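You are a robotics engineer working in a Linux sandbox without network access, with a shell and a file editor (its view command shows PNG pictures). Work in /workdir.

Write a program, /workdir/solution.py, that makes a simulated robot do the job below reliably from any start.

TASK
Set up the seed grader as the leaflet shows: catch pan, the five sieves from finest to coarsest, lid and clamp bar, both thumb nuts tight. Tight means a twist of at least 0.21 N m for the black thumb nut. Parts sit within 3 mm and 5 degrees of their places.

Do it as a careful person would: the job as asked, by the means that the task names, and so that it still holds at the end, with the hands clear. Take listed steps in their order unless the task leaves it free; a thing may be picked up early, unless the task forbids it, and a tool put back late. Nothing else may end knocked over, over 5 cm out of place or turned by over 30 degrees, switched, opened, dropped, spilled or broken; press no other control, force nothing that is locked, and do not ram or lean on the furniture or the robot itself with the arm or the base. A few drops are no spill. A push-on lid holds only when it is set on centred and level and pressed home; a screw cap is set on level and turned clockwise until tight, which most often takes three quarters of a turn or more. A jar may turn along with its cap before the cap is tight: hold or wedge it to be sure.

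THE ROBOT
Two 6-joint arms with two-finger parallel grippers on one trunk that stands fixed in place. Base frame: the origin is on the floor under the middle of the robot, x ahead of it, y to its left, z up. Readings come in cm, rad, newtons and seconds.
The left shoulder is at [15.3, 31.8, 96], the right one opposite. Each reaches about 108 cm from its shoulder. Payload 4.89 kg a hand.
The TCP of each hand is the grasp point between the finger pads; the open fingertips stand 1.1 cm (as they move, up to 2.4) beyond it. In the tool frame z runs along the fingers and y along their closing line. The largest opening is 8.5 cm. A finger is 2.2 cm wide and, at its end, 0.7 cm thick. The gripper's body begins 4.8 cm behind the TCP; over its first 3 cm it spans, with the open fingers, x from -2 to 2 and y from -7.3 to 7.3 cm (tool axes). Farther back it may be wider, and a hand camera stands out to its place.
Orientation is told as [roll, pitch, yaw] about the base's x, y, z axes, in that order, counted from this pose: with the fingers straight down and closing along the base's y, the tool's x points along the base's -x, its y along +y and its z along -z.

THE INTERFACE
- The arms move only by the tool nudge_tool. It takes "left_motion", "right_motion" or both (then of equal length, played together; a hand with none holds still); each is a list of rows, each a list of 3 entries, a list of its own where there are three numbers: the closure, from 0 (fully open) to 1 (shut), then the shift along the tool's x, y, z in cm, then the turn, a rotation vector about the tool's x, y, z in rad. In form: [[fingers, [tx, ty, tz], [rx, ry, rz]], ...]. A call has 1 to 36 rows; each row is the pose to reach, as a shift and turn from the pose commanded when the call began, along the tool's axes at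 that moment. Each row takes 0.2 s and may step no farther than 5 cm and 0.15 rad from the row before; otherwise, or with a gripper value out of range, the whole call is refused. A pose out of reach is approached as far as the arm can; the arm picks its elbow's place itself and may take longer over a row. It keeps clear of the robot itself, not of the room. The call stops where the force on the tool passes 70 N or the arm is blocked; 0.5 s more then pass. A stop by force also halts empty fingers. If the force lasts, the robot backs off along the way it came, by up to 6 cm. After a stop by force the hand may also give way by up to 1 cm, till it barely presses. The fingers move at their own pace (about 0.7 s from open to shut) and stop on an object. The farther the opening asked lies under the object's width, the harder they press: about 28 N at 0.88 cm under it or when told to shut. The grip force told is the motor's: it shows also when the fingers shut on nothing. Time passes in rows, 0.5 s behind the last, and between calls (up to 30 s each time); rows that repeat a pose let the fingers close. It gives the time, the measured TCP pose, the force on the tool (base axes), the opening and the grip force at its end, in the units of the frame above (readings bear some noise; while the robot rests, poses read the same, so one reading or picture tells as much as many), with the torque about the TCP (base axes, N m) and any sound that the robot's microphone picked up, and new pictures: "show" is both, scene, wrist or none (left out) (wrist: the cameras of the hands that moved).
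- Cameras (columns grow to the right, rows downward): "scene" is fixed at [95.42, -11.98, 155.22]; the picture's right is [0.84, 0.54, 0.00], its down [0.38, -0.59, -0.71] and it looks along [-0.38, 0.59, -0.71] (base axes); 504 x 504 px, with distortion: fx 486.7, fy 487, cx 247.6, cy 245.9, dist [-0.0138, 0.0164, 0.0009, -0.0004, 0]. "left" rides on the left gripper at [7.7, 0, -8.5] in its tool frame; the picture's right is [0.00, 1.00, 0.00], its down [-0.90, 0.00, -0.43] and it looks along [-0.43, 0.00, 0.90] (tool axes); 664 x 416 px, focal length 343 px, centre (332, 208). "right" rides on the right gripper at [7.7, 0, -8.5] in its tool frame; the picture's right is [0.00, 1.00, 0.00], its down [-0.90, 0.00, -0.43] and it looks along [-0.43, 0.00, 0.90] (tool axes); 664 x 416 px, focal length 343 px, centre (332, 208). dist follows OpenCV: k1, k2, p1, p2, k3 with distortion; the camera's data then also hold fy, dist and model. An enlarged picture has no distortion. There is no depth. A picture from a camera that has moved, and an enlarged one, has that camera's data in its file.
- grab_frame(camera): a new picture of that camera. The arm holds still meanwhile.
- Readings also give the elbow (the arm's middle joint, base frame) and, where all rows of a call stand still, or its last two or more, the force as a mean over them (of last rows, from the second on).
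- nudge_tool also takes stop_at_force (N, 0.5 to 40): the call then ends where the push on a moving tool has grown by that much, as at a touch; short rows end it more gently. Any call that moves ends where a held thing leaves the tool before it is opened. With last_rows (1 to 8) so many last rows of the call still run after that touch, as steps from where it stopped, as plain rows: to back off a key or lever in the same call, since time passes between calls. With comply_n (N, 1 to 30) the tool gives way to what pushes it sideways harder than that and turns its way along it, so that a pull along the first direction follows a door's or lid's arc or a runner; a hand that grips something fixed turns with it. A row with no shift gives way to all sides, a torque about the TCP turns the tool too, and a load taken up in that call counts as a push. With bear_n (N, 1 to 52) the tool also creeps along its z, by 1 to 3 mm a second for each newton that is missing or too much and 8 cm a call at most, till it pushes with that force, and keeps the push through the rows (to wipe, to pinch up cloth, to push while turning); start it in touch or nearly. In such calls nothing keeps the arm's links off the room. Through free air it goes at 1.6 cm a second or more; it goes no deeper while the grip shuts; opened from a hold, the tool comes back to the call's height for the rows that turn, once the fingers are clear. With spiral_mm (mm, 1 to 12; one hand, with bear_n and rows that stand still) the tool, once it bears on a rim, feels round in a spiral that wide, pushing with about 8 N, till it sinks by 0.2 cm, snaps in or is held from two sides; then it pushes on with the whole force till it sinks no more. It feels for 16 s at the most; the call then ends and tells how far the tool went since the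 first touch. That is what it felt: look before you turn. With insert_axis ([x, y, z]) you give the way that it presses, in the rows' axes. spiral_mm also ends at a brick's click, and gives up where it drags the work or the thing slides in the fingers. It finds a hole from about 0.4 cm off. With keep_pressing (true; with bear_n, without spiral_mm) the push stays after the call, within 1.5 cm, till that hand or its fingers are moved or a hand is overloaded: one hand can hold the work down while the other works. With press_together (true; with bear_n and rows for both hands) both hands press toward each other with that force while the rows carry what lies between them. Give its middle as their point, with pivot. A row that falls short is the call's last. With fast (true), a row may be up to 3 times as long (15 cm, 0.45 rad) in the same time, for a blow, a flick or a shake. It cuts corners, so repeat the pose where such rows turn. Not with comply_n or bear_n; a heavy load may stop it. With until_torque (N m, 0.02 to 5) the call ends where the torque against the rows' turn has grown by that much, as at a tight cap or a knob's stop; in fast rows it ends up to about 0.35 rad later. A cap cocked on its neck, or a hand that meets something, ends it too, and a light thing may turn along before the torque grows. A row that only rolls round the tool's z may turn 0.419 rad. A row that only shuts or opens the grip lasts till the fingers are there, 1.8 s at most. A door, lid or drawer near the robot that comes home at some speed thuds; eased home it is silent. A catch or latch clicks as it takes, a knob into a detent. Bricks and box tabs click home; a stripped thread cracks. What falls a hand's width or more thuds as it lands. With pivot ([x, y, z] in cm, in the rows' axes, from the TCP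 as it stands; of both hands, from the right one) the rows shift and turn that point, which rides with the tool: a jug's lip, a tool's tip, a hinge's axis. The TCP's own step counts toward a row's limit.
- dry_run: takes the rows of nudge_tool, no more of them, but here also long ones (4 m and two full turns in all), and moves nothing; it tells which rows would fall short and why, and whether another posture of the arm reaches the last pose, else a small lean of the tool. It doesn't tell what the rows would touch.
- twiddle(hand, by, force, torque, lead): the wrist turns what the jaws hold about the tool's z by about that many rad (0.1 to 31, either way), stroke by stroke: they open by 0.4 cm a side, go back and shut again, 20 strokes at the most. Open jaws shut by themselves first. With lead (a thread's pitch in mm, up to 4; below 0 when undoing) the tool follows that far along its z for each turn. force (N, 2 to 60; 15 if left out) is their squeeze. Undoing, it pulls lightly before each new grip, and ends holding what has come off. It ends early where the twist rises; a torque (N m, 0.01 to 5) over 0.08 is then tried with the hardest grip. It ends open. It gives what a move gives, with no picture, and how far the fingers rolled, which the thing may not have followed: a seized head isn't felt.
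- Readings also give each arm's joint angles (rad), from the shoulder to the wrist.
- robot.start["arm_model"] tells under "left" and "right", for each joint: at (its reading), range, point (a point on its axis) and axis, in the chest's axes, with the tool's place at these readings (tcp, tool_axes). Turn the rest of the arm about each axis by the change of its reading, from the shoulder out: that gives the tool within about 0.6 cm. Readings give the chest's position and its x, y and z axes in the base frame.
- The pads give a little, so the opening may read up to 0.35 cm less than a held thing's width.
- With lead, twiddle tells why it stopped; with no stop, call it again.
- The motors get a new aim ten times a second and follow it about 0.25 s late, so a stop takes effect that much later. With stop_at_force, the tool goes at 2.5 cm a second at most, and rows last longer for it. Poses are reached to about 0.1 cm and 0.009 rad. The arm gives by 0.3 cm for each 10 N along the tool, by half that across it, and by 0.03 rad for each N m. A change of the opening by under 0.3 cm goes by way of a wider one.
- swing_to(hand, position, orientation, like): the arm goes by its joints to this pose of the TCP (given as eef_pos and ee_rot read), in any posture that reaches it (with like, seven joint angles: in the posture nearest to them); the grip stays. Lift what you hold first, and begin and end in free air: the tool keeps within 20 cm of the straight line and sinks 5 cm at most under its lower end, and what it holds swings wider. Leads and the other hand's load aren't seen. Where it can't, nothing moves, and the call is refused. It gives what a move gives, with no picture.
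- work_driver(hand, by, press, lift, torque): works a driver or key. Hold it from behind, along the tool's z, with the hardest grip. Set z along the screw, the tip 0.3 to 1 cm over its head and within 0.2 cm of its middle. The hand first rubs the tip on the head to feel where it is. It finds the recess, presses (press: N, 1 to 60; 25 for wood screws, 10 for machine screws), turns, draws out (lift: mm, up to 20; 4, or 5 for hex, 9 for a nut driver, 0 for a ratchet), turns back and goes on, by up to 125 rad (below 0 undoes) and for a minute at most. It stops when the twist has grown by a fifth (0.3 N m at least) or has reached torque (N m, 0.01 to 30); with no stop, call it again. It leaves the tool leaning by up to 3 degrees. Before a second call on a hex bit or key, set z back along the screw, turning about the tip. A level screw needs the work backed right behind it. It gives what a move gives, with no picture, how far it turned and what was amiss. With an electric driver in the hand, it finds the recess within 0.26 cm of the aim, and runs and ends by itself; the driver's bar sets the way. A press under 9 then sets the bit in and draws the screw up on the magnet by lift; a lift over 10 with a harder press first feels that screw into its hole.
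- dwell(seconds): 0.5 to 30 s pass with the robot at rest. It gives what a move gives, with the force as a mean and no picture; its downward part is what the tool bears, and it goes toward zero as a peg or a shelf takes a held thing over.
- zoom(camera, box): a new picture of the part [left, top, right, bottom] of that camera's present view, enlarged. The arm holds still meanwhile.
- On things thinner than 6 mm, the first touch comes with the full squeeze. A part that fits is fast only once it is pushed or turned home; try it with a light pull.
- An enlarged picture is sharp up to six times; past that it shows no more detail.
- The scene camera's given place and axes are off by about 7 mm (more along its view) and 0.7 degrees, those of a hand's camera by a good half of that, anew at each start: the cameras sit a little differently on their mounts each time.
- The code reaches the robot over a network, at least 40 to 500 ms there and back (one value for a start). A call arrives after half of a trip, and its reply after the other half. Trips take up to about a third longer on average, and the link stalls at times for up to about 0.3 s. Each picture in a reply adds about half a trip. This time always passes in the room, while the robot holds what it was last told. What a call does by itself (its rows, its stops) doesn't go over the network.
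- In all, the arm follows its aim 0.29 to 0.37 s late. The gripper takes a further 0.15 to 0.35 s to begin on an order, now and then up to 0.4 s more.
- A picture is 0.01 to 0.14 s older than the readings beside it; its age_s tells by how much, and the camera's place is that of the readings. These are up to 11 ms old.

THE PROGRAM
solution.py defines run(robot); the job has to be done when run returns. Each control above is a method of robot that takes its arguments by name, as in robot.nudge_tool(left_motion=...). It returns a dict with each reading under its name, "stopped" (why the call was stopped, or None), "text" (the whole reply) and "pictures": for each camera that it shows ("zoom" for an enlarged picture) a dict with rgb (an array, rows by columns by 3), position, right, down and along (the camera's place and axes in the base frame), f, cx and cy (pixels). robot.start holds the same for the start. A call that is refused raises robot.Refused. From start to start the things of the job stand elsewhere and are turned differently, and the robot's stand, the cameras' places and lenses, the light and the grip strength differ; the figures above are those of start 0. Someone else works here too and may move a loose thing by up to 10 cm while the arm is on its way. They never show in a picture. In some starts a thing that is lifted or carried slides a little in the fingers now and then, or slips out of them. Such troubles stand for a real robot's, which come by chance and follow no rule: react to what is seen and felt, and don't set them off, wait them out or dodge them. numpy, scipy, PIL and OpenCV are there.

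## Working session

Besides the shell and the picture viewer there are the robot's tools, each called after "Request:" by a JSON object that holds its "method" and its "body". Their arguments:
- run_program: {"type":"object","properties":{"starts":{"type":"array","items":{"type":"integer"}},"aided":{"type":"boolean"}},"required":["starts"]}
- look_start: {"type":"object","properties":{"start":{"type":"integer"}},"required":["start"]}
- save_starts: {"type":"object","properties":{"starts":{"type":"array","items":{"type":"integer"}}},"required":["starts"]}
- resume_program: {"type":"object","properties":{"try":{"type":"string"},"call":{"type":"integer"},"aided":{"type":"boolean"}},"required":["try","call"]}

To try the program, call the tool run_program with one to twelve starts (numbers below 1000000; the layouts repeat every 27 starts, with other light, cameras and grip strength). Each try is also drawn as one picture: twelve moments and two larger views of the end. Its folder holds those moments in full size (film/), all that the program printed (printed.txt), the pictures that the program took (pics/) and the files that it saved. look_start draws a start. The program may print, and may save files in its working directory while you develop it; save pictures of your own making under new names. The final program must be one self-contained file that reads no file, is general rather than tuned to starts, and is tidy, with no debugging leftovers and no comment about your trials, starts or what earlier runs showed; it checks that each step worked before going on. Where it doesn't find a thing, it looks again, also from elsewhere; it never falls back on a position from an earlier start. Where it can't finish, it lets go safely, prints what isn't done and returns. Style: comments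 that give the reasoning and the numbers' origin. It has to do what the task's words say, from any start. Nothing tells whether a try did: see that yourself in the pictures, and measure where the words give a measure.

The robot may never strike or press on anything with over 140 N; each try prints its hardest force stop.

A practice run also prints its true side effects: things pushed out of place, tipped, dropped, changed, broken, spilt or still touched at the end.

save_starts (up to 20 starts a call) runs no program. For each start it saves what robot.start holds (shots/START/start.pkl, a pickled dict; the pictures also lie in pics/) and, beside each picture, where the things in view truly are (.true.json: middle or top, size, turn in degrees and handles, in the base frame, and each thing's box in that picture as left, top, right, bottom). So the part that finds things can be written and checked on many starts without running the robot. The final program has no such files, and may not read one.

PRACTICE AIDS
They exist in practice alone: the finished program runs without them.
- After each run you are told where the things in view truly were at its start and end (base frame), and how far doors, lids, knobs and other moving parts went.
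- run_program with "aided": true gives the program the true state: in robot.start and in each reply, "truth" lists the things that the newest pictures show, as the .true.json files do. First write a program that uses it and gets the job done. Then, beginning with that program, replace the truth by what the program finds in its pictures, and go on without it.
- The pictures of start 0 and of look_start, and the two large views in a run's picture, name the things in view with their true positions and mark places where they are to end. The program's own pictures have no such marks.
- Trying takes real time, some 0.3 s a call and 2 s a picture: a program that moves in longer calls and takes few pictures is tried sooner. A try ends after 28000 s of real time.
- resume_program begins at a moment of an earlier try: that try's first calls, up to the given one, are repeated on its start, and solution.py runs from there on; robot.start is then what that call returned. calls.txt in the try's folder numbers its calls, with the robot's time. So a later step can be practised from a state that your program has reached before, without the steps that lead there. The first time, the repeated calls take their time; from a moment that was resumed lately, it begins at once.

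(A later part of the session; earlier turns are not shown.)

```bash
cd /workdir && ls -la . src dev && wc -l src/* && cat build.sh && cat src/10_head.py src/20_kin.py
```

```text
.:
total 64
drwxr-xr-x  9 agent agent  4096 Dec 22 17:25 .
drwxr-xr-x 22 root  root   4096 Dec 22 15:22 ..
drwxr-xr-x  2 agent agent  4096 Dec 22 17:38 __pycache__
-rwxr-xr-x  1 agent agent   235 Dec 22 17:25 build.sh
drwxr-xr-x  2 agent agent  4096 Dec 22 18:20 dev
drwxr-xr-x  2 agent agent  4096 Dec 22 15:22 pics
drwxr-xr-x 50 agent agent  4096 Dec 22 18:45 runs
drwxr-xr-x 42 agent agent  4096 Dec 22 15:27 shots
-rw-r--r--  1 agent agent 22508 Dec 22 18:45 solution.py
drwxr-xr-x  2 agent agent  4096 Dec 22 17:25 src
drwxr-xr-x  3 agent agent  4096 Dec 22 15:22 start0

dev:
total 24792
drwxr-xr-x 2 agent agent    4096 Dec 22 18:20 .
drwxr-xr-x 9 agent agent    4096 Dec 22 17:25 ..
-rw-r--r-- 1 agent agent    1035 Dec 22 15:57 a.txt
-rw-r--r-- 1 agent agent     997 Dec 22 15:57 b.txt
-rw-r--r-- 1 agent agent    3097 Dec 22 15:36 base0.py
-rw-r--r-- 1 agent agent 2958020 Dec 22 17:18 col.pkl
-rw-r--r-- 1 agent agent    1761 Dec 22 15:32 common.py
-rw-r--r-- 1 agent agent     478 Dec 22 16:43 data.py
-rw-r--r-- 1 agent agent    2961 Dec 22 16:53 data_run.py
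-rw-r--r-- 1 agent agent    3564 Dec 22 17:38 debug.py
-rw-r--r-- 1 agent agent 5246294 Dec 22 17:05 det.pkl
-rw-r--r-- 1 agent agent     260 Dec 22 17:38 extra.py
-rw-r--r-- 1 agent agent    1479 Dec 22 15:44 feas.py
-rw-r--r-- 1 agent agent    1027 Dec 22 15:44 feas2.py
-rw-r--r-- 1 agent agent  251723 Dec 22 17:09 leaf.pkl
-rw-r--r-- 1 agent agent    2265 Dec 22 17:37 lib.py
-rw-r--r-- 1 agent agent 3866656 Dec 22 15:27 m0.png
-rw-r--r-- 1 agent agent 3725408 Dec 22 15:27 m1.png
-rw-r--r-- 1 agent agent 3677814 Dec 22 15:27 m2.png
-rw-r--r-- 1 agent agent    3500 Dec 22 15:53 mech.py
-rw-r--r-- 1 agent agent     722 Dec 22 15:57 mech_run.py
-rw-r--r-- 1 agent agent     994 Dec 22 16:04 mech_run2.py
-rw-r--r-- 1 agent agent    1003 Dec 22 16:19 mech_run3.py
-rw-r--r-- 1 agent agent     832 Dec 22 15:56 mock.py
-rw-r--r-- 1 agent agent     411 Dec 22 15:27 mont.py
-rw-r--r-- 1 agent agent    1129 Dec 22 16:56 mounts.pkl
-rw-r--r-- 1 agent agent    1565 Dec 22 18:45 one.py
-rw-r--r-- 1 agent agent    1070 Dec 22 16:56 rep_run.py
-rw-r--r-- 1 agent agent    3816 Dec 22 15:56 stub.py
-rw-r--r-- 1 agent agent 3491844 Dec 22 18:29 t.png
-rw-r--r-- 1 agent agent 1997208 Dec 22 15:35 t2.png
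-rw-r--r-- 1 agent agent    2671 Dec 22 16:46 t_cal.py
-rw-r--r-- 1 agent agent    1249 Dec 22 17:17 t_col.py
-rw-r--r-- 1 agent agent     586 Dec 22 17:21 t_col2.py
-rw-r--r-- 1 agent agent    1742 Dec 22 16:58 t_det.py
-rw-r--r-- 1 agent agent    1273 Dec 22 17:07 t_det2.py
-rw-r--r-- 1 agent agent    1235 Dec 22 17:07 t_det3.py
-rw-r--r-- 1 agent agent    2318 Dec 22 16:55 t_dim.py
-rw-r--r-- 1 agent agent     414 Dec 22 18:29 t_h.py
-rw-r--r-- 1 agent agent    1374 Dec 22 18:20 t_h2.py
-rw-r--r-- 1 agent agent    1911 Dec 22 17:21 t_id.py
-rw-r--r-- 1 agent agent    1769 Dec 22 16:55 t_int.py
-rw-r--r-- 1 agent agent    1110 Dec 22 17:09 t_leaf.py
-rw-r--r-- 1 agent agent     714 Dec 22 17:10 t_leaf2.py
-rw-r--r-- 1 agent agent     599 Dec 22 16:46 t_show.py
-rw-r--r-- 1 agent agent     444 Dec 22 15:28 tile.py

src:
total 88
drwxr-xr-x 2 agent agent  4096 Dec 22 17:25 .
drwxr-xr-x 9 agent agent  4096 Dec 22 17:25 ..
-rw-r--r-- 1 agent agent  3599 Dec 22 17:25 10_head.py
-rw-r--r-- 1 agent agent 12253 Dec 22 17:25 20_kin.py
-rw-r--r-- 1 agent agent  5091 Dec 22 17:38 30_hand.py
-rw-r--r-- 1 agent agent 11515 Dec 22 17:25 40_plan.py
-rw-r--r-- 1 agent agent 12053 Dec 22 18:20 50_see.py
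-rw-r--r-- 1 agent agent  8712 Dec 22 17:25 60_find.py
-rw-r--r-- 1 agent agent  7498 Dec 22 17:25 70_eyes.py
-rw-r--r-- 1 agent agent  9718 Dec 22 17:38 80_job.py
   91 src/10_head.py
  254 src/20_kin.py
  119 src/30_hand.py
  246 src/40_plan.py
  241 src/50_see.py
  170 src/60_find.py
  141 src/70_eyes.py
  215 src/80_job.py
 1477 total
#!/bin/sh
cd /workdir; if [ "$1" = final ]; then cat src/*.py > solution.py; else cat src/*.py dev/debug.py $1 > solution.py; fi; python3 -m py_compile solution.py; python3 -m pyflakes solution.py 2>/dev/null | head; wc -l solution.py
"""Sets up the seed grader: catch pan, five sieves, lid, clamp bar and two thumb nuts.

Lengths are in cm, angles in rad, forces in N.  A pose is [x, y, z, roll, pitch, yaw] of the
TCP, as the robot reads it.  Pitch leans the hand about the fingers' closing line, so the pads
stay upright and a part can be held level by a leaning hand.  That matters, because the stand
is often too far away for a hand that points straight down.
"""
from collections import namedtuple
from functools import lru_cache
from itertools import combinations

import cv2
import numpy as np
from scipy.optimize import least_squares
from scipy.sparse.csgraph import dijkstra
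from scipy.spatial.transform import Rotation

# ------------------------------------------------------------------------------------------
# The grader's sizes, measured in enlarged pictures and by touch
# ------------------------------------------------------------------------------------------
TABLE = 74.0                    # height of the bench top
BASE_HALF = (8.5, 5.75)         # the stand's base, along and across the line of its rods
BASE_TOP = TABLE + 4.4
ROD_OFFSET = 6.2                # from the stand's middle; the bar's holes match
ROD_RADIUS = 0.6
ROD_TOP = TABLE + 25.2
THREAD_RADIUS, THREAD_LENGTH = 0.4, 2.5
THREAD_START = ROD_TOP - 0.65   # a nut slides down this far before its thread takes
BAR_HALF = (7.8, 1.3)
LEAFLET_WIDTH, LEAFLET_HEIGHT, LEAFLET_LEAN = 42.0, 26.5, 0.52
NESTING = 0.6                   # a sieve's foot goes this deep into the dish below

# radius: half the outline; width: where it is gripped; low: the pads stay this far above the
# part's underside, clear of the bench, of the rim it nests in, or of the lid's plate.
Shape = namedtuple('Shape', 'radius height width low')
DISH = Shape(3.9, 3.2, 7.8, 0.95)
LID = Shape(3.9, 2.4, 2.7, 1.1)
BAR = Shape(7.9, 1.2, 2.6, 0.2)
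NUT = Shape(1.6, 1.9, 3.2, 0.5)
STAND = Shape(10.3, 5.0, 11.5, 0.0)

# In the leaflet's order; the meshes are 0.5, 1, 2, 3 and 5 mm.  level: the height of the seated
# part's underside; rod: which rod it goes on, 0 for the middle.
Part = namedtuple('Part', 'shape level rod')
PARTS = {name: Part(DISH, BASE_TOP + index * (DISH.height - NESTING), 0)
         for index, name in enumerate(('catch pan', 'blue sieve', 'green sieve', 'yellow sieve',
                                       'orange sieve', 'red sieve'))}
PARTS.update({'lid': Part(LID, TABLE + 20.1, 0), 'clamp bar': Part(BAR, TABLE + 22.5, 0),
              'first nut': Part(NUT, TABLE + 23.7, 1), 'second nut': Part(NUT, TABLE + 23.7, -1)})

HOVER = 0.5                     # a part is lined up this far above what it is to go onto
LOOK_LIFT = 6.5                 # a part is looked at from this far above its holding pose

UP = np.array([0.0, 0.0, 1.0])


class Trouble(Exception):
    """A step did not work out; the message says what was seen or felt."""


def heading(angle):
    """Level unit vector(s) at that angle from the base's x."""
    angle = np.asarray(angle, float)
    return np.stack([np.cos(angle), np.sin(angle), np.zeros_like(angle)], -1)


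def wrap(angle, period=2 * np.pi):
    return (angle + period / 2) % period - period / 2


def norm(v):
    return np.linalg.norm(v, axis=-1)


def unit(v):
    return v / np.maximum(norm(v), 1e-9)[..., None]


def dot(a, b):
    return (a * b).sum(-1)


def turned(vector):
    return Rotation.from_rotvec(vector).as_matrix()


def grid(*axes):
    """All combinations of the given values, one to a row."""
    return np.stack(np.meshgrid(*axes, indexing='ij'), -1).reshape(-1, len(axes)).astype(float)


# ------------------------------------------------------------------------------------------
# The robot's shape and reach
# ------------------------------------------------------------------------------------------
# Link lengths as robot.start["arm_model"] gives them.
SIDES = {'left': 1.0, 'right': -1.0}
UPPER_ARM, FOREARM, WRIST_ASIDE, WRIST_LINK, WRIST_TO_TCP = 42.5, 39.2, 13.4, 10.0, 24.2
ROLL_LIMIT = 2.93               # the last joint stops at 3.05
SPARE_REACH = 0.35              # keeps the elbow bent by 0.18 rad, off its singular posture
FULL_GAP = 8.5
FINGERS_DOWN = np.diag([-1.0, 1.0, -1.0])


def shoulder(side):
    return np.array([6.0, 42.0 * SIDES[side], 96.0])


def parking(side):
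    """Where an idle hand waits: drawn in before its shoulder, higher than all on the bench."""
    return np.append(shoulder(side) + (38.0, 0.0, 16.0), np.zeros(3))


def tool_axes(poses):
    """The tool's x, y and z as columns."""
    return Rotation.from_euler('xyz', np.asarray(poses)[..., 3:]).as_matrix() @ FINGERS_DOWN


def shifted(poses, by):
    by = np.asarray(by, float)
    return np.asarray(poses, float) + np.concatenate([by, np.zeros_like(by)], -1)


Posture = namedtuple('Posture', 'spare roll yaw joints')


def posture(side, poses):
    """Inverse kinematics with the elbow up and the wrist outward, as the arms stand at first.

    Gives the reach to spare, the last joint's angle, the yaw counted on the way that this
    joint can go, and the corners of the arm from the elbow to the tool's flange.
    """
    poses = np.atleast_2d(poses)
    sign, origin, axes = SIDES[side], shoulder(side), tool_axes(poses)
    tool_x, tool_z = axes[:, :, 0], axes[:, :, 2]
    wrist = poses[:, :3] - WRIST_TO_TCP * tool_z - origin
    pan = (np.arctan2(wrist[:, 1], wrist[:, 0])
           + sign * np.arcsin(np.minimum(WRIST_ASIDE / norm(wrist[:, :2]), 1.0)))
    ahead, aside = heading(pan), heading(pan + np.pi / 2)
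    link = unit(np.cross(tool_z, aside))
    bend = wrist - WRIST_LINK * link
    out, up = dot(bend, ahead), bend[:, 2]
    span = np.hypot(out, up)
    rise = np.arctan2(up, out) + np.arccos(np.clip(
        (UPPER_ARM ** 2 + span ** 2 - FOREARM ** 2) / (2 * UPPER_ARM * span), -1, 1))
    elbow = UPPER_ARM * (np.cos(rise)[:, None] * ahead + np.sin(rise)[:, None] * UP)
    roll = np.arctan2(dot(np.cross(link, tool_x), tool_z), -dot(link, tool_x))
    # The joint housings stand out 2 cm beyond the points where their axes cross.
    joints = np.stack([elbow, bend + sign * WRIST_ASIDE * aside,
                       bend + sign * (WRIST_ASIDE + 2) * aside, bend, bend - 2 * link,
                       wrist + link, wrist + 10 * tool_z], 1) + origin
    # Nearer than 22 cm to the shoulder's axis the hand would meet the upper arm.
    spare = np.minimum(UPPER_ARM + FOREARM - span, out - 22.0)
    return Posture(spare, roll, pan + roll + wrap(poses[:, 5] - pan - roll), joints)


def linkage_angle(gap):
    """The fingers swing on 5.75 cm links; this gives tips 1.1 to 2.4 cm beyond the TCP."""
    return np.arccos((gap / 2 - 0.57) / 5.75)


def fingertip(gap):
    return 5.75 * np.sin(linkage_angle(gap)) - 3.31


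def balls(centres, radius):
    centres = np.reshape(centres, (-1, 3))
    return np.column_stack([centres, np.full(len(centres), radius)])


@lru_cache(maxsize=None)
def gripper_balls(gap):
    """The gripper as balls (x, y, z, radius) in the tool frame, drawn from its pictures."""
    y, tip, swing = gap / 2, fingertip(gap), linkage_angle(gap) - 1.005
    crank = (3.06 + 3.18 * np.cos(swing), -8.31 + 3.18 * np.sin(swing))
    members = [((y + 0.35, tip - 0.35), (y + 0.35, tip - 3.4), 0.75, 0.35),    # pad
               ((y + 1.0, tip - 1.0), (y + 2.8, tip - 4.8), 0.4, 0.35),        # its back
               ((y + 2.55, tip - 5.05), crank, 0.8, 0.65),                     # outer link
               ((y + 0.75, tip - 4.4), (1.3, -7.7), 1.35, 0.65)]               # inner link
    parts = [balls(np.linspace((sx * x, sy * a[0], a[1]), (sx * x, sy * b[0], b[1]), 7), radius)
             for a, b, x, radius in members for sx in (-1, 1) for sy in (-1, 1)]
    parts += [balls(grid([0], [-3.6, -1.2, 1.2, 3.6], [-8.0]), 1.7),           # body
              balls(grid([0], [-1, 1], [-6.3]), 1.6),
              balls(grid([0], [0], [-10.8, -13.0]), 3.9),
              balls(grid([-4.5], [-0.9, 0.9], [-11.3, -10.1, -9.0]), 1.2),     # box on its back
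              balls(grid([8.1], [-0.5, 0.5], [-9.9]), 1.9),                    # camera
              balls([(4.5, 0, -11.7), (6.0, 0, -11.0)], 1.1)]                  # its stalk
    return np.vstack(parts)


def part_balls(shape, at, axes):
    """A part's outer wall as balls, given the middle of its underside and its axes."""
    if shape is BAR:
        centres = grid(np.linspace(-7.3, 7.3, 15), [-0.8, 0.8], [0.6])
    else:
        rim = heading(np.arange(24) * np.pi / 12) * (shape.radius - 0.55)
        centres = np.vstack([rim + z * UP for z in np.linspace(0.6, shape.height - 0.6, 3)])
    return balls(at + centres @ axes.T, 0.65)


def robot_balls(side, poses, tool):
    """Centres (poses x balls x 3) and radii of an arm that carries the balls `tool`."""
    poses = np.atleast_2d(poses)
    joints = posture(side, poses).joints
    arm = np.concatenate([np.linspace(joints[:, i], joints[:, i + 1], count + 1, axis=1)[:, 1:]
                          for i, count in enumerate((12, 1, 5, 1, 4, 3))], 1)
    hand = poses[:, None, :3] + tool[:, :3] @ tool_axes(poses).transpose(0, 2, 1)
    # The links are 4 to 4.4 cm in radius; the rest covers the arm model's 0.6 cm.
    radii = np.concatenate([np.full(arm.shape[1] - 3, 5.2), np.full(3, 4.2), tool[:, 3]])
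    return np.concatenate([arm, hand], 1), radii


class Room:
    """What an arm has to keep clear of, as upright cylinders and boxes."""

    def __init__(self):
        self.cylinders, self.boxes = [], []

    def add_cylinder(self, at, radius, top, bottom=TABLE):
        self.cylinders.append((at[0], at[1], radius, top, bottom))

    def add_box(self, centre, axes, half):
        self.boxes.append(tuple(np.asarray(a, np.float32) for a in (centre, axes, half)))

    def add_block(self, at, yaw, half, top, bottom=TABLE):
        self.add_box((at[0], at[1], (top + bottom) / 2), turned(yaw * UP),
                     (*half, (top - bottom) / 2))

    def distance(self, points):
        """From each point to the nearest obstacle; 0 within one."""
        points = np.asarray(points, np.float32)
        x, y, z = np.moveaxis(points, -1, 0).copy()
        least = np.full(x.shape, 1e4, np.float32)
        for cx, cy, radius, top, bottom in np.array(self.cylinders, np.float32):
            beside = np.maximum(np.sqrt((x - cx) ** 2 + (y - cy) ** 2) - radius, 0)
            beyond = np.maximum(np.maximum(z - top, bottom - z), 0)
            least = np.minimum(least, beside ** 2 + beyond ** 2)
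        for centre, axes, half in self.boxes:
            least = np.minimum(least, sum(
                np.maximum(abs(x * a[0] + y * a[1] + z * a[2] - centre @ a) - h, 0) ** 2
                for a, h in zip(axes.T, half)))
        return np.sqrt(least)

    def clearance(self, side, poses, tool):
        """Free room round the arm at each pose; -9 where it can't take the pose."""
        poses = np.atleast_2d(poses)
        arm = posture(side, poses)
        can = (arm.spare > SPARE_REACH) & (abs(arm.roll) < ROLL_LIMIT)
        result = np.full(len(poses), -9.0)
        if can.any():
            centres, radii = robot_balls(side, poses[can], tool)
            # The bench's height is well known, so the fingertips may come close to it.
            over_bench = 10 * (centres[..., 2] - radii - TABLE)
            other_hand = norm(centres[..., :2] - parking(side)[:2] * (1, -1)) - 14.0
            free = np.minimum(self.distance(centres), other_hand) - radii
            result[can] = np.minimum(free, over_bench).min(1)
        return result


# ------------------------------------------------------------------------------------------
# Ways through the room
# ------------------------------------------------------------------------------------------
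FREE = 1.5                      # clearance of quick moves; tighter places are crept through
OPEN_AIR = 2.6                  # more than the gripper has anywhere between the rods
CRUISE = TABLE + 9.0            # lowest TCP on a way: what it holds passes over small things
POSE_WEIGHTS = np.array([1, 1, 1, 15, 15, 6.0])     # cm that a rad counts for in a way's length


def between(a, b, step, turn):
    """Poses from a (left out) to b, at most `step` and `turn` apart."""
    count = max(norm(b[:3] - a[:3]) / step, abs(b[3:] - a[3:]).sum() / turn, 1)
    return np.linspace(a, b, int(np.ceil(count)) + 1)[1:]


def way_out(clearance, pose):
    """Corners of a way from a tight place, such as between the rods, to open air, or None.

    Straight rays are sent out, in place and turn at once, as far as the room gets no tighter.
    If none gets out, new rays start from the most promising ends.
    """
    here = clearance(pose)[0]
    if here >= OPEN_AIR:
        return [pose]
    random = np.random.default_rng(0)
    for least in (min(here - 0.1, 1.2), min(here - 0.15, 0.7), min(here - 0.2, 0.3)):
        ways = [[pose]]
        for _ in range(6):
            parent = random.integers(len(ways), size=300)
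            ends = np.array([way[-1] for way in ways])[parent]
            steps = random.normal(size=ends.shape) * random.choice([0.1, 1], ends.shape)
            steps[:, 2], steps[:, 3], steps[0] = abs(steps[:, 2]), 0, (0, 0, 1, 0, 0, 0)
            steps = 0.6 * unit(steps) / POSE_WEIGHTS
            alive, merit = np.arange(len(ends)), np.full(len(ends), -np.inf)
            while len(alive):
                room = clearance(ends[alive] + steps[alive])
                alive, room = alive[room >= least], room[room >= least]
                ends[alive] += steps[alive]
                if (room >= OPEN_AIR).any():
                    best = alive[room.argmax()]
                    return ways[parent[best]] + [ends[best]]
                gone = norm((ends[alive] - pose) * POSE_WEIGHTS)
                merit[alive] = room + 0.15 * gone
                alive = alive[gone < 35]
            ways = [ways[parent[i]] + [ends[i]] for i in np.argsort(-merit)[:25]]
    return None


def find_way(side, clearance, start, goal, toll):
    """Corners of a short free way between two poses in free air, or None.

    A lazy roadmap: the cheapest chain through some trial poses is checked, its first blocked
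    leg is struck out, and so on.  `toll` gives the cost of a cm at each place.
    """
    random = np.random.default_rng(0)
    for count, spread in ((60, 7.0), (160, 14.0)):
        lifts = [shifted(end, up * UP + back * unit((shoulder(side) - end[:3]) * (1, 1, 0)))
                 for end in (start, goal) for up in (0, 4, 9, 16, 24) for back in (0, 8, 16)
                 if up or back]
        trials = start + random.random((count, 1)) * (goal - start)
        trials += random.normal(size=(count, 6)) * spread * (1, 1, 1, 0, 0.02, 0.03)
        trials = np.vstack([lifts, trials])
        trials[:, 2] = np.maximum(trials[:, 2], CRUISE)
        nodes = np.vstack([start, goal, trials[clearance(trials) >= FREE + 0.5]])
        nodes[:, 5] = posture(side, nodes).yaw
        legs = nodes[None] - nodes[:, None]
        tolls = np.mean([toll(nodes[:, None, :3] + t * legs[..., :3]) for t in (0.2, 0.5, 0.8)], 0)
        cost = norm(legs * POSE_WEIGHTS) * tolls + 3.0
        free = set()
        for _ in range(1200):
            total, before = dijkstra(cost, indices=0, return_predecessors=True)
            if not np.isfinite(total[1]):
                break
            chain = [1]
            while chain[0]:
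                chain.insert(0, before[chain[0]])
            for a, b in zip(chain, chain[1:]):
                if (a, b) not in free:
                    if clearance(between(nodes[a], nodes[b], 1.5, 0.08)).min() < FREE - 0.1:
                        cost[a, b] = cost[b, a] = np.inf
                        break
                    free.add((a, b))
            else:
                return list(nodes[chain[1:]])
    return None
```

```bash
cd /workdir && cat src/30_hand.py src/40_plan.py
```

```text
# ------------------------------------------------------------------------------------------
# Moving one hand
# ------------------------------------------------------------------------------------------
# A part in the fingers: the middle of its underside and its axes, in the tool frame.
Load = namedtuple('Load', 'name at axes')


class Hand:
    """One arm.  Rows count from the commanded pose, so that pose is kept in `aim`.

    The true pose strays from the aim while the arm moves: by 0.05 cm when it creeps, by up to
    0.5 cm when it is quick.  So every move that has to be exact ends in slow rows.
    """

    def __init__(self, robot, side):
        self.robot, self.side = robot, side
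        self.reply = robot.start
        self.aim = self.pose
        self.opening = FULL_GAP
        self.load = None

    def read(self, name):
        return np.array(self.reply[f'{self.side}_{name}'], float)

    @property
    def pose(self):
        pose = np.concatenate([self.read('eef_pos'), self.read('ee_rot')])
        pose[5] = posture(self.side, pose).yaw[0]
        return pose

    @property
    def gap(self):
        return float(self.read('finger_gap'))

    def balls(self):
        """The gripper and what it holds, in the tool frame."""
        if self.load is None:
            return gripper_balls(self.opening)
        shape = PARTS[self.load.name].shape
        return np.vstack([gripper_balls(shape.width), part_balls(shape, *self.load[1:])])

    def note_load(self, name, at, axes):
        tool = tool_axes(self.pose)
        self.load = Load(name, (at - self.pose[:3]) @ tool, tool.T @ axes)

    def load_at(self, pose):
        """Where the load is, and its axes, with the hand at that pose."""
        return pose[:3] + tool_axes(pose) @ self.load.at, tool_axes(pose) @ self.load.axes

    def bringing(self, at, yaw):
        """The pose that has the load level at `at`."""
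        up = FINGERS_DOWN @ self.load.axes[:, 2]
        pose = np.array([0, 0, 0, 0, -np.arctan2(up[0], up[2]), yaw])
        return shifted(pose, at - self.load_at(pose)[0])

    def play(self, poses, **options):
        """Runs the poses as rows; tells why the robot stopped early, or None."""
        for part in np.array_split(np.array(poses), np.ceil(len(poses) / 36)):
            axes = tool_axes(self.aim)
            shifts = (part[:, :3] - self.aim[:3]) @ axes
            turns = Rotation.from_matrix(axes.T @ tool_axes(part)).as_rotvec()
            closure = float(np.clip(1 - self.opening / FULL_GAP, 0, 1))
            rows = [[closure, shift.tolist(), turn.tolist()] for shift, turn in zip(shifts, turns)]
            self.reply = self.robot.nudge_tool(**{f'{self.side}_motion': rows}, **options)
            why = self.reply['stopped']
            if why is None:
                self.aim = part[-1].copy()
            elif "row's line" in why:
                # After a stop that was asked for, the aim is that point of the way which the
                # tool got to.  After any other it is the measured pose.
                ends = np.vstack([self.aim, part])
                way = np.linspace(ends[:-1], ends[1:], 100).reshape(-1, 6)
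                self.aim = way[norm((way - self.pose) * POSE_WEIGHTS).argmin()]
            else:
                self.aim = self.pose
            if self.load and self.gap < PARTS[self.load.name].shape.width - 0.5:
                name, self.load = self.load.name, None
                raise Trouble(f'the {name} slipped out of the fingers')
            if why:
                return why
        return None

    def rest(self, rows=1):
        self.play([self.aim] * rows)

    def twist(self):
        """How hard the hand turns what it holds, clockwise seen from above, in N m."""
        return self.read('wrist_torque')[2]

    def ease(self):
        """Gives way till nothing pushes; the arm yields 0.015 cm to the newton, 0.03 lengthwise."""
        self.rest(2)
        tool = tool_axes(self.aim)
        give = tool @ (self.read('force') @ tool * (0.015, 0.015, 0.03))
        self.play([shifted(self.aim, give.clip(-0.5, 0.5))])

    def fingers(self, opening):
        self.opening = min(opening, FULL_GAP)
        self.rest()

    def glide(self, goal):
        """A quick straight move through free air that starts and ends gently."""
        count = len(between(self.aim, goal, 1.9, 0.085)) + 1
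        eased = (1 - np.cos(np.linspace(0, np.pi, count + 1)[1:])) / 2
        why = self.play(self.aim + eased[:, None] * (goal - self.aim))
        if why:
            raise Trouble(f'the {self.side} arm was {why}')

    def creep(self, goal, force, step=0.4):
        """A slow straight move that ends at a push of `force`; tells whether it did."""
        goal = np.append(goal[:5], self.aim[5] + wrap(goal[5] - self.aim[5]))
        poses = between(self.aim, goal, step, 0.06)
        if self.play(poses, stop_at_force=force):
            return True
        # The commanded pose is never told, so the record of it would drift without this.
        self.aim = (self.aim + self.pose) / 2
        return False


# ------------------------------------------------------------------------------------------
# The bench as far as it is known, and how to take hold of what lies on it
# ------------------------------------------------------------------------------------------
# Where a part lies or is to go: the middle of its underside, and its heading.
Place = namedtuple('Place', 'at yaw')

# How a part is held: by which hand, at what pitch, and how far along the bar from its middle.
Grip = namedtuple('Grip', 'side pitch offset')

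# Below -30 degrees the camera, then under the hand, would sweep things off the bench.
PITCHES = np.radians([-30, -25, -20, *range(-16, 17, 2), 20, 25, 30, 35, 40, 45, 50])


def open_gap(shape):
    """Opening for taking a part or letting it go: 0.7 cm to spare a side, if there is that."""
    return min(shape.width + 1.4, FULL_GAP)


def grip_height(shape, pitch):
    """The TCP's height above a part's underside that puts the pads' lowest corner at `low`."""
    return shape.low + fingertip(shape.width) * np.cos(pitch) + 0.95 * abs(np.sin(pitch))


def holding(shape, at, pitch, offset, yaw):
    """Pose(s) of a hand that holds the part level at `at`."""
    pitch, offset, yaw = np.broadcast_arrays(pitch, offset, yaw)
    tcp = at + offset[..., None] * heading(yaw) + grip_height(shape, pitch)[..., None] * UP
    return np.concatenate([tcp, np.stack([0 * pitch, pitch, yaw], -1)], -1)


def yaws_at(shape, place, step):
    """The pads must lie along the bar's sides; round parts may be taken from any side."""
    if shape is BAR:
        return place.yaw + np.array([0, np.pi])
    return np.radians(np.arange(0, 360, step))


def merits(room, side, shape, poses, lifts):
    """How good these holding poses are: mostly their clearance, up to 1.5 cm.

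    The hand also has to rise from them by each of `lifts`.  A stretched arm and a wrist near
    its stop count against a pose, as they leave no room for corrections.
    """
    flat = poses.reshape(-1, 6)
    merit = np.full(len(flat), 1.5)
    for lift in lifts:
        good = merit > 0
        if good.any():
            merit[good] = np.minimum(merit[good], room.clearance(
                side, shifted(flat[good], lift * UP), gripper_balls(open_gap(shape))))
    arm = posture(side, shifted(flat, max(lifts) * UP))
    ease = (1 - 0.12 * np.clip(2.5 - arm.spare, 0, 3) - 0.01 * abs(arm.roll)
            - 0.5 * np.maximum(abs(arm.roll) - 2.6, 0) - 0.1 * abs(flat[:, 4]))
    return np.where(merit > 0, merit * ease, -1.0).reshape(poses.shape[:-1])


def longest_stroke(merit):
    """Count and last index of the longest run of usable yaws, which go once round."""
    best, run = (0, 0), 0
    for index, usable in enumerate(np.tile(merit > 0.45, 2)):
        run = run + 1 if usable else 0
        best = max(best, (min(run, len(merit)), index % len(merit)))
    return best


class Site:
    """A place to take a part from or to bring it to, with the room that a hand has there."""

    def __init__(self, room, shape, place, lifts, step, screwed=False):
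        self.room, self.shape, self.place = room, shape, place
        self.lifts, self.step, self.screwed = lifts, step, screwed

    def rate(self, grips):
        """The merit of each grip at its best yaw; a nut also needs a good stroke to be turned."""
        yaws = yaws_at(self.shape, self.place, self.step)
        result = np.zeros(len(grips))
        for side in SIDES:
            mine = [i for i, grip in enumerate(grips) if grip.side == side]
            if not mine:
                continue
            pitch, offset = np.array([grips[i][1:] for i in mine]).T
            poses = holding(self.shape, self.place.at, pitch[:, None], offset[:, None], yaws)
            merit = merits(self.room, side, self.shape, poses, self.lifts)
            result[mine] = merit.max(1)
            if self.screwed:
                stroke = np.array([longest_stroke(row)[0] - 1 for row in merit]) * self.step
                result[mine] = np.minimum(stroke / 150, 1) * 1.5 - 0.5 * abs(pitch)
        return result

    def options(self, grip):
        poses = holding(self.shape, self.place.at, grip.pitch, grip.offset,
                        yaws_at(self.shape, self.place, 2))
        poses[:, 5] = posture(grip.side, poses).yaw
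        return poses, merits(self.room, grip.side, self.shape, poses, self.lifts)

    def pose(self, grip, near_yaw):
        """The best holding pose for this grip; of equally good ones that nearest `near_yaw`."""
        poses, merit = self.options(grip)
        best = (merit - 0.02 * abs(poses[:, 5] - near_yaw)).argmax()
        if merit[best] <= 0:
            raise Trouble(f'the {grip.side} hand has no room at {self.place.at.round(1)}')
        return poses[best]

    def stroke(self, grip):
        """The pose from which a nut can be turned clockwise farthest, and how far that is."""
        poses, merit = self.options(grip)
        count, last = longest_stroke(merit)
        if count < 15:
            raise Trouble(f'the {grip.side} hand has no room to turn the nut')
        whole = np.radians(2 * (count - 1))
        angle = min(whole, 4.0)
        return poses[last] - (0, 0, 0, 0, 0, (whole - angle) / 2), angle


def grips_for(shape, sides):
    offsets = (-3.0, 0.0, 3.0) if shape is BAR else (0.0,)
    return [Grip(side, pitch, offset) for side in sides for pitch in PITCHES for offset in offsets]


def best_grip(grips, here, there):
    """Merit and grip that suit two sites best, given their ratings.

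    Off its middle the bar is held less surely.  With the camera under a leaning hand, the held
    part is seen edge on.
    """
    merit = 0.85 * np.minimum(here, there) + 0.15 * np.maximum(here, there)
    merit -= [0.06 * abs(grip.offset) + 0.5 * max(-0.25 - grip.pitch, 0) for grip in grips]
    merit[np.minimum(here, there) <= 0] = -1
    return merit.max(), grips[merit.argmax()]


class Bench:
    """Where everything is, as last seen."""

    def __init__(self):
        self.stand = None           # Place
        self.loose = {}             # name: Place, of the parts that lie on the bench
        self.fitted = []            # names of the parts on the stand
        self.tall = []              # boxes round the leaflet and the like
        self.area = np.zeros((0, 2))    # outline of where things were found: surely bench top
        self.unseen = TABLE + LEAFLET_HEIGHT

    def rod(self, which):
        return self.stand.at * (1, 1, 0) + which * ROD_OFFSET * heading(self.stand.yaw)

    def seat(self, name):
        """Where the part belongs."""
        part = PARTS[name]
        return Place(self.rod(part.rod) + part.level * UP, self.stand.yaw)

    def room(self, without=(), stack=True):
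        room = Room()
        if not self.tall:           # till the leaflet is found, anything may stand that high
            room.add_cylinder((0, 0), 200.0, self.unseen)
        if self.stand is None:
            return room
        # The pads come within 0.95 cm of the base by design; 0.5 cm less keeps that from
        # hiding how near they are to the rods.
        room.add_block(*self.stand, BASE_HALF, BASE_TOP if stack else BASE_TOP - 0.5)
        for which in (-1, 1):
            room.add_cylinder(self.rod(which), ROD_RADIUS, ROD_TOP - THREAD_LENGTH)
            if which not in without:
                room.add_cylinder(self.rod(which), THREAD_RADIUS, ROD_TOP)
        places = dict(self.loose)
        if stack:
            places.update({name: self.seat(name) for name in self.fitted})
        for name, (at, yaw) in places.items():
            shape = PARTS[name].shape
            if name in without:
                continue
            if shape is BAR:
                room.add_block(at, yaw, BAR_HALF, at[2] + shape.height, at[2])
            else:
                room.add_cylinder(at, shape.radius, at[2] + shape.height, at[2])
        for box in self.tall:
            room.add_box(*box)
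        return room

    def widen_area(self):
        points = [*self.area, *(place.at[:2] for place in (self.stand, *self.loose.values()))]
        self.area = cv2.convexHull(np.float32(points))[:, 0].astype(float)

    def inset(self, points):
        """How far within the known bench area the points lie."""
        edges = np.roll(self.area, -1, 0) - self.area
        inward = unit(np.stack([-edges[:, 1], edges[:, 0]], -1))
        return (points[..., :2] @ inward.T - dot(self.area, inward)).min(-1)

    def carrying_toll(self, points):
        """A part is best carried low and over the bench, where a slip does least harm."""
        return 1 + (points[..., 2] - CRUISE).clip(0) / 10 + (-self.inset(points)).clip(0, 6)

    def site_on_bench(self, name, place, step=8):
        return Site(self.room([name]), PARTS[name].shape, place, (0, LOOK_LIFT), step)

    def site_on_stand(self, name):
        part, seat = PARTS[name], self.seat(name)
        over_rods = ROD_TOP + HOVER - part.level
        if part.shape is NUT:
            return Site(self.room([part.rod, name, 'clamp bar']), NUT, seat, (0, over_rods), 6,
                        screwed=True)
        lift = over_rods if part.shape is BAR else NESTING + HOVER
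        return Site(self.room([name], stack=False), part.shape, seat, (0, lift), 2)

    def free_spots(self, name):
        """Up to 14 places, well apart, where the part could be put down with room round it."""
        low, high = self.area.min(0), self.area.max(0)
        points = grid(np.arange(low[0], high[0]), np.arange(low[1], high[1]), [TABLE])
        space = np.minimum(self.room([name]).distance(points) - PARTS[name].shape.radius, 5)
        space = np.minimum(space, self.inset(points)) - 0.02 * norm(points - self.stand.at)
        spots = []
        while len(spots) < 14 and space.max() > 0.5:
            spots.append(points[space.argmax()])
            space[norm(points - spots[-1]) < 5] = 0
        yaws = np.arange(6) * np.pi / 6 if PARTS[name].shape is BAR else [0.0]
        return [Place(at, yaw) for at in spots for yaw in yaws]

    def plan(self, name, relay_cost):
        """The grip for the part's next move, and a spot to put it down at, if it needs one.

        Where no grip suits both its place on the bench and its seat, the part goes to a spot
        from which it can be taken anew, by the other hand or at another pitch.
        """
        grips = grips_for(PARTS[name].shape, SIDES)
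        start = self.loose[name]
        here = self.site_on_bench(name, start).rate(grips)
        there = self.site_on_stand(name).rate(grips)
        merit, grip = best_grip(grips, here, there)
        best = (merit, grip, None)
        bound = min(best_grip(grips, site, np.full(len(grips), 1.5))[0] for site in (here, there))
        if merit < bound - relay_cost:
            for spot in self.free_spots(name):
                midway = self.site_on_bench(name, spot, 16).rate(grips)
                first, grip = best_grip(grips, here, midway)
                second = best_grip(grips, midway, there)[0]
                detour = (norm(spot.at - start.at) + norm(spot.at - self.stand.at)
                          - norm(start.at - self.stand.at))
                merit = 0.9 * min(first, second) + 0.1 * max(first, second)
                merit -= relay_cost + 0.003 * detour
                if min(first, second) > 0 and merit > best[0]:
                    best = (merit, grip, spot)
        if best[0] <= -1:
            raise Trouble(f'no hand can get at the {name}')
        return best[1:]
```

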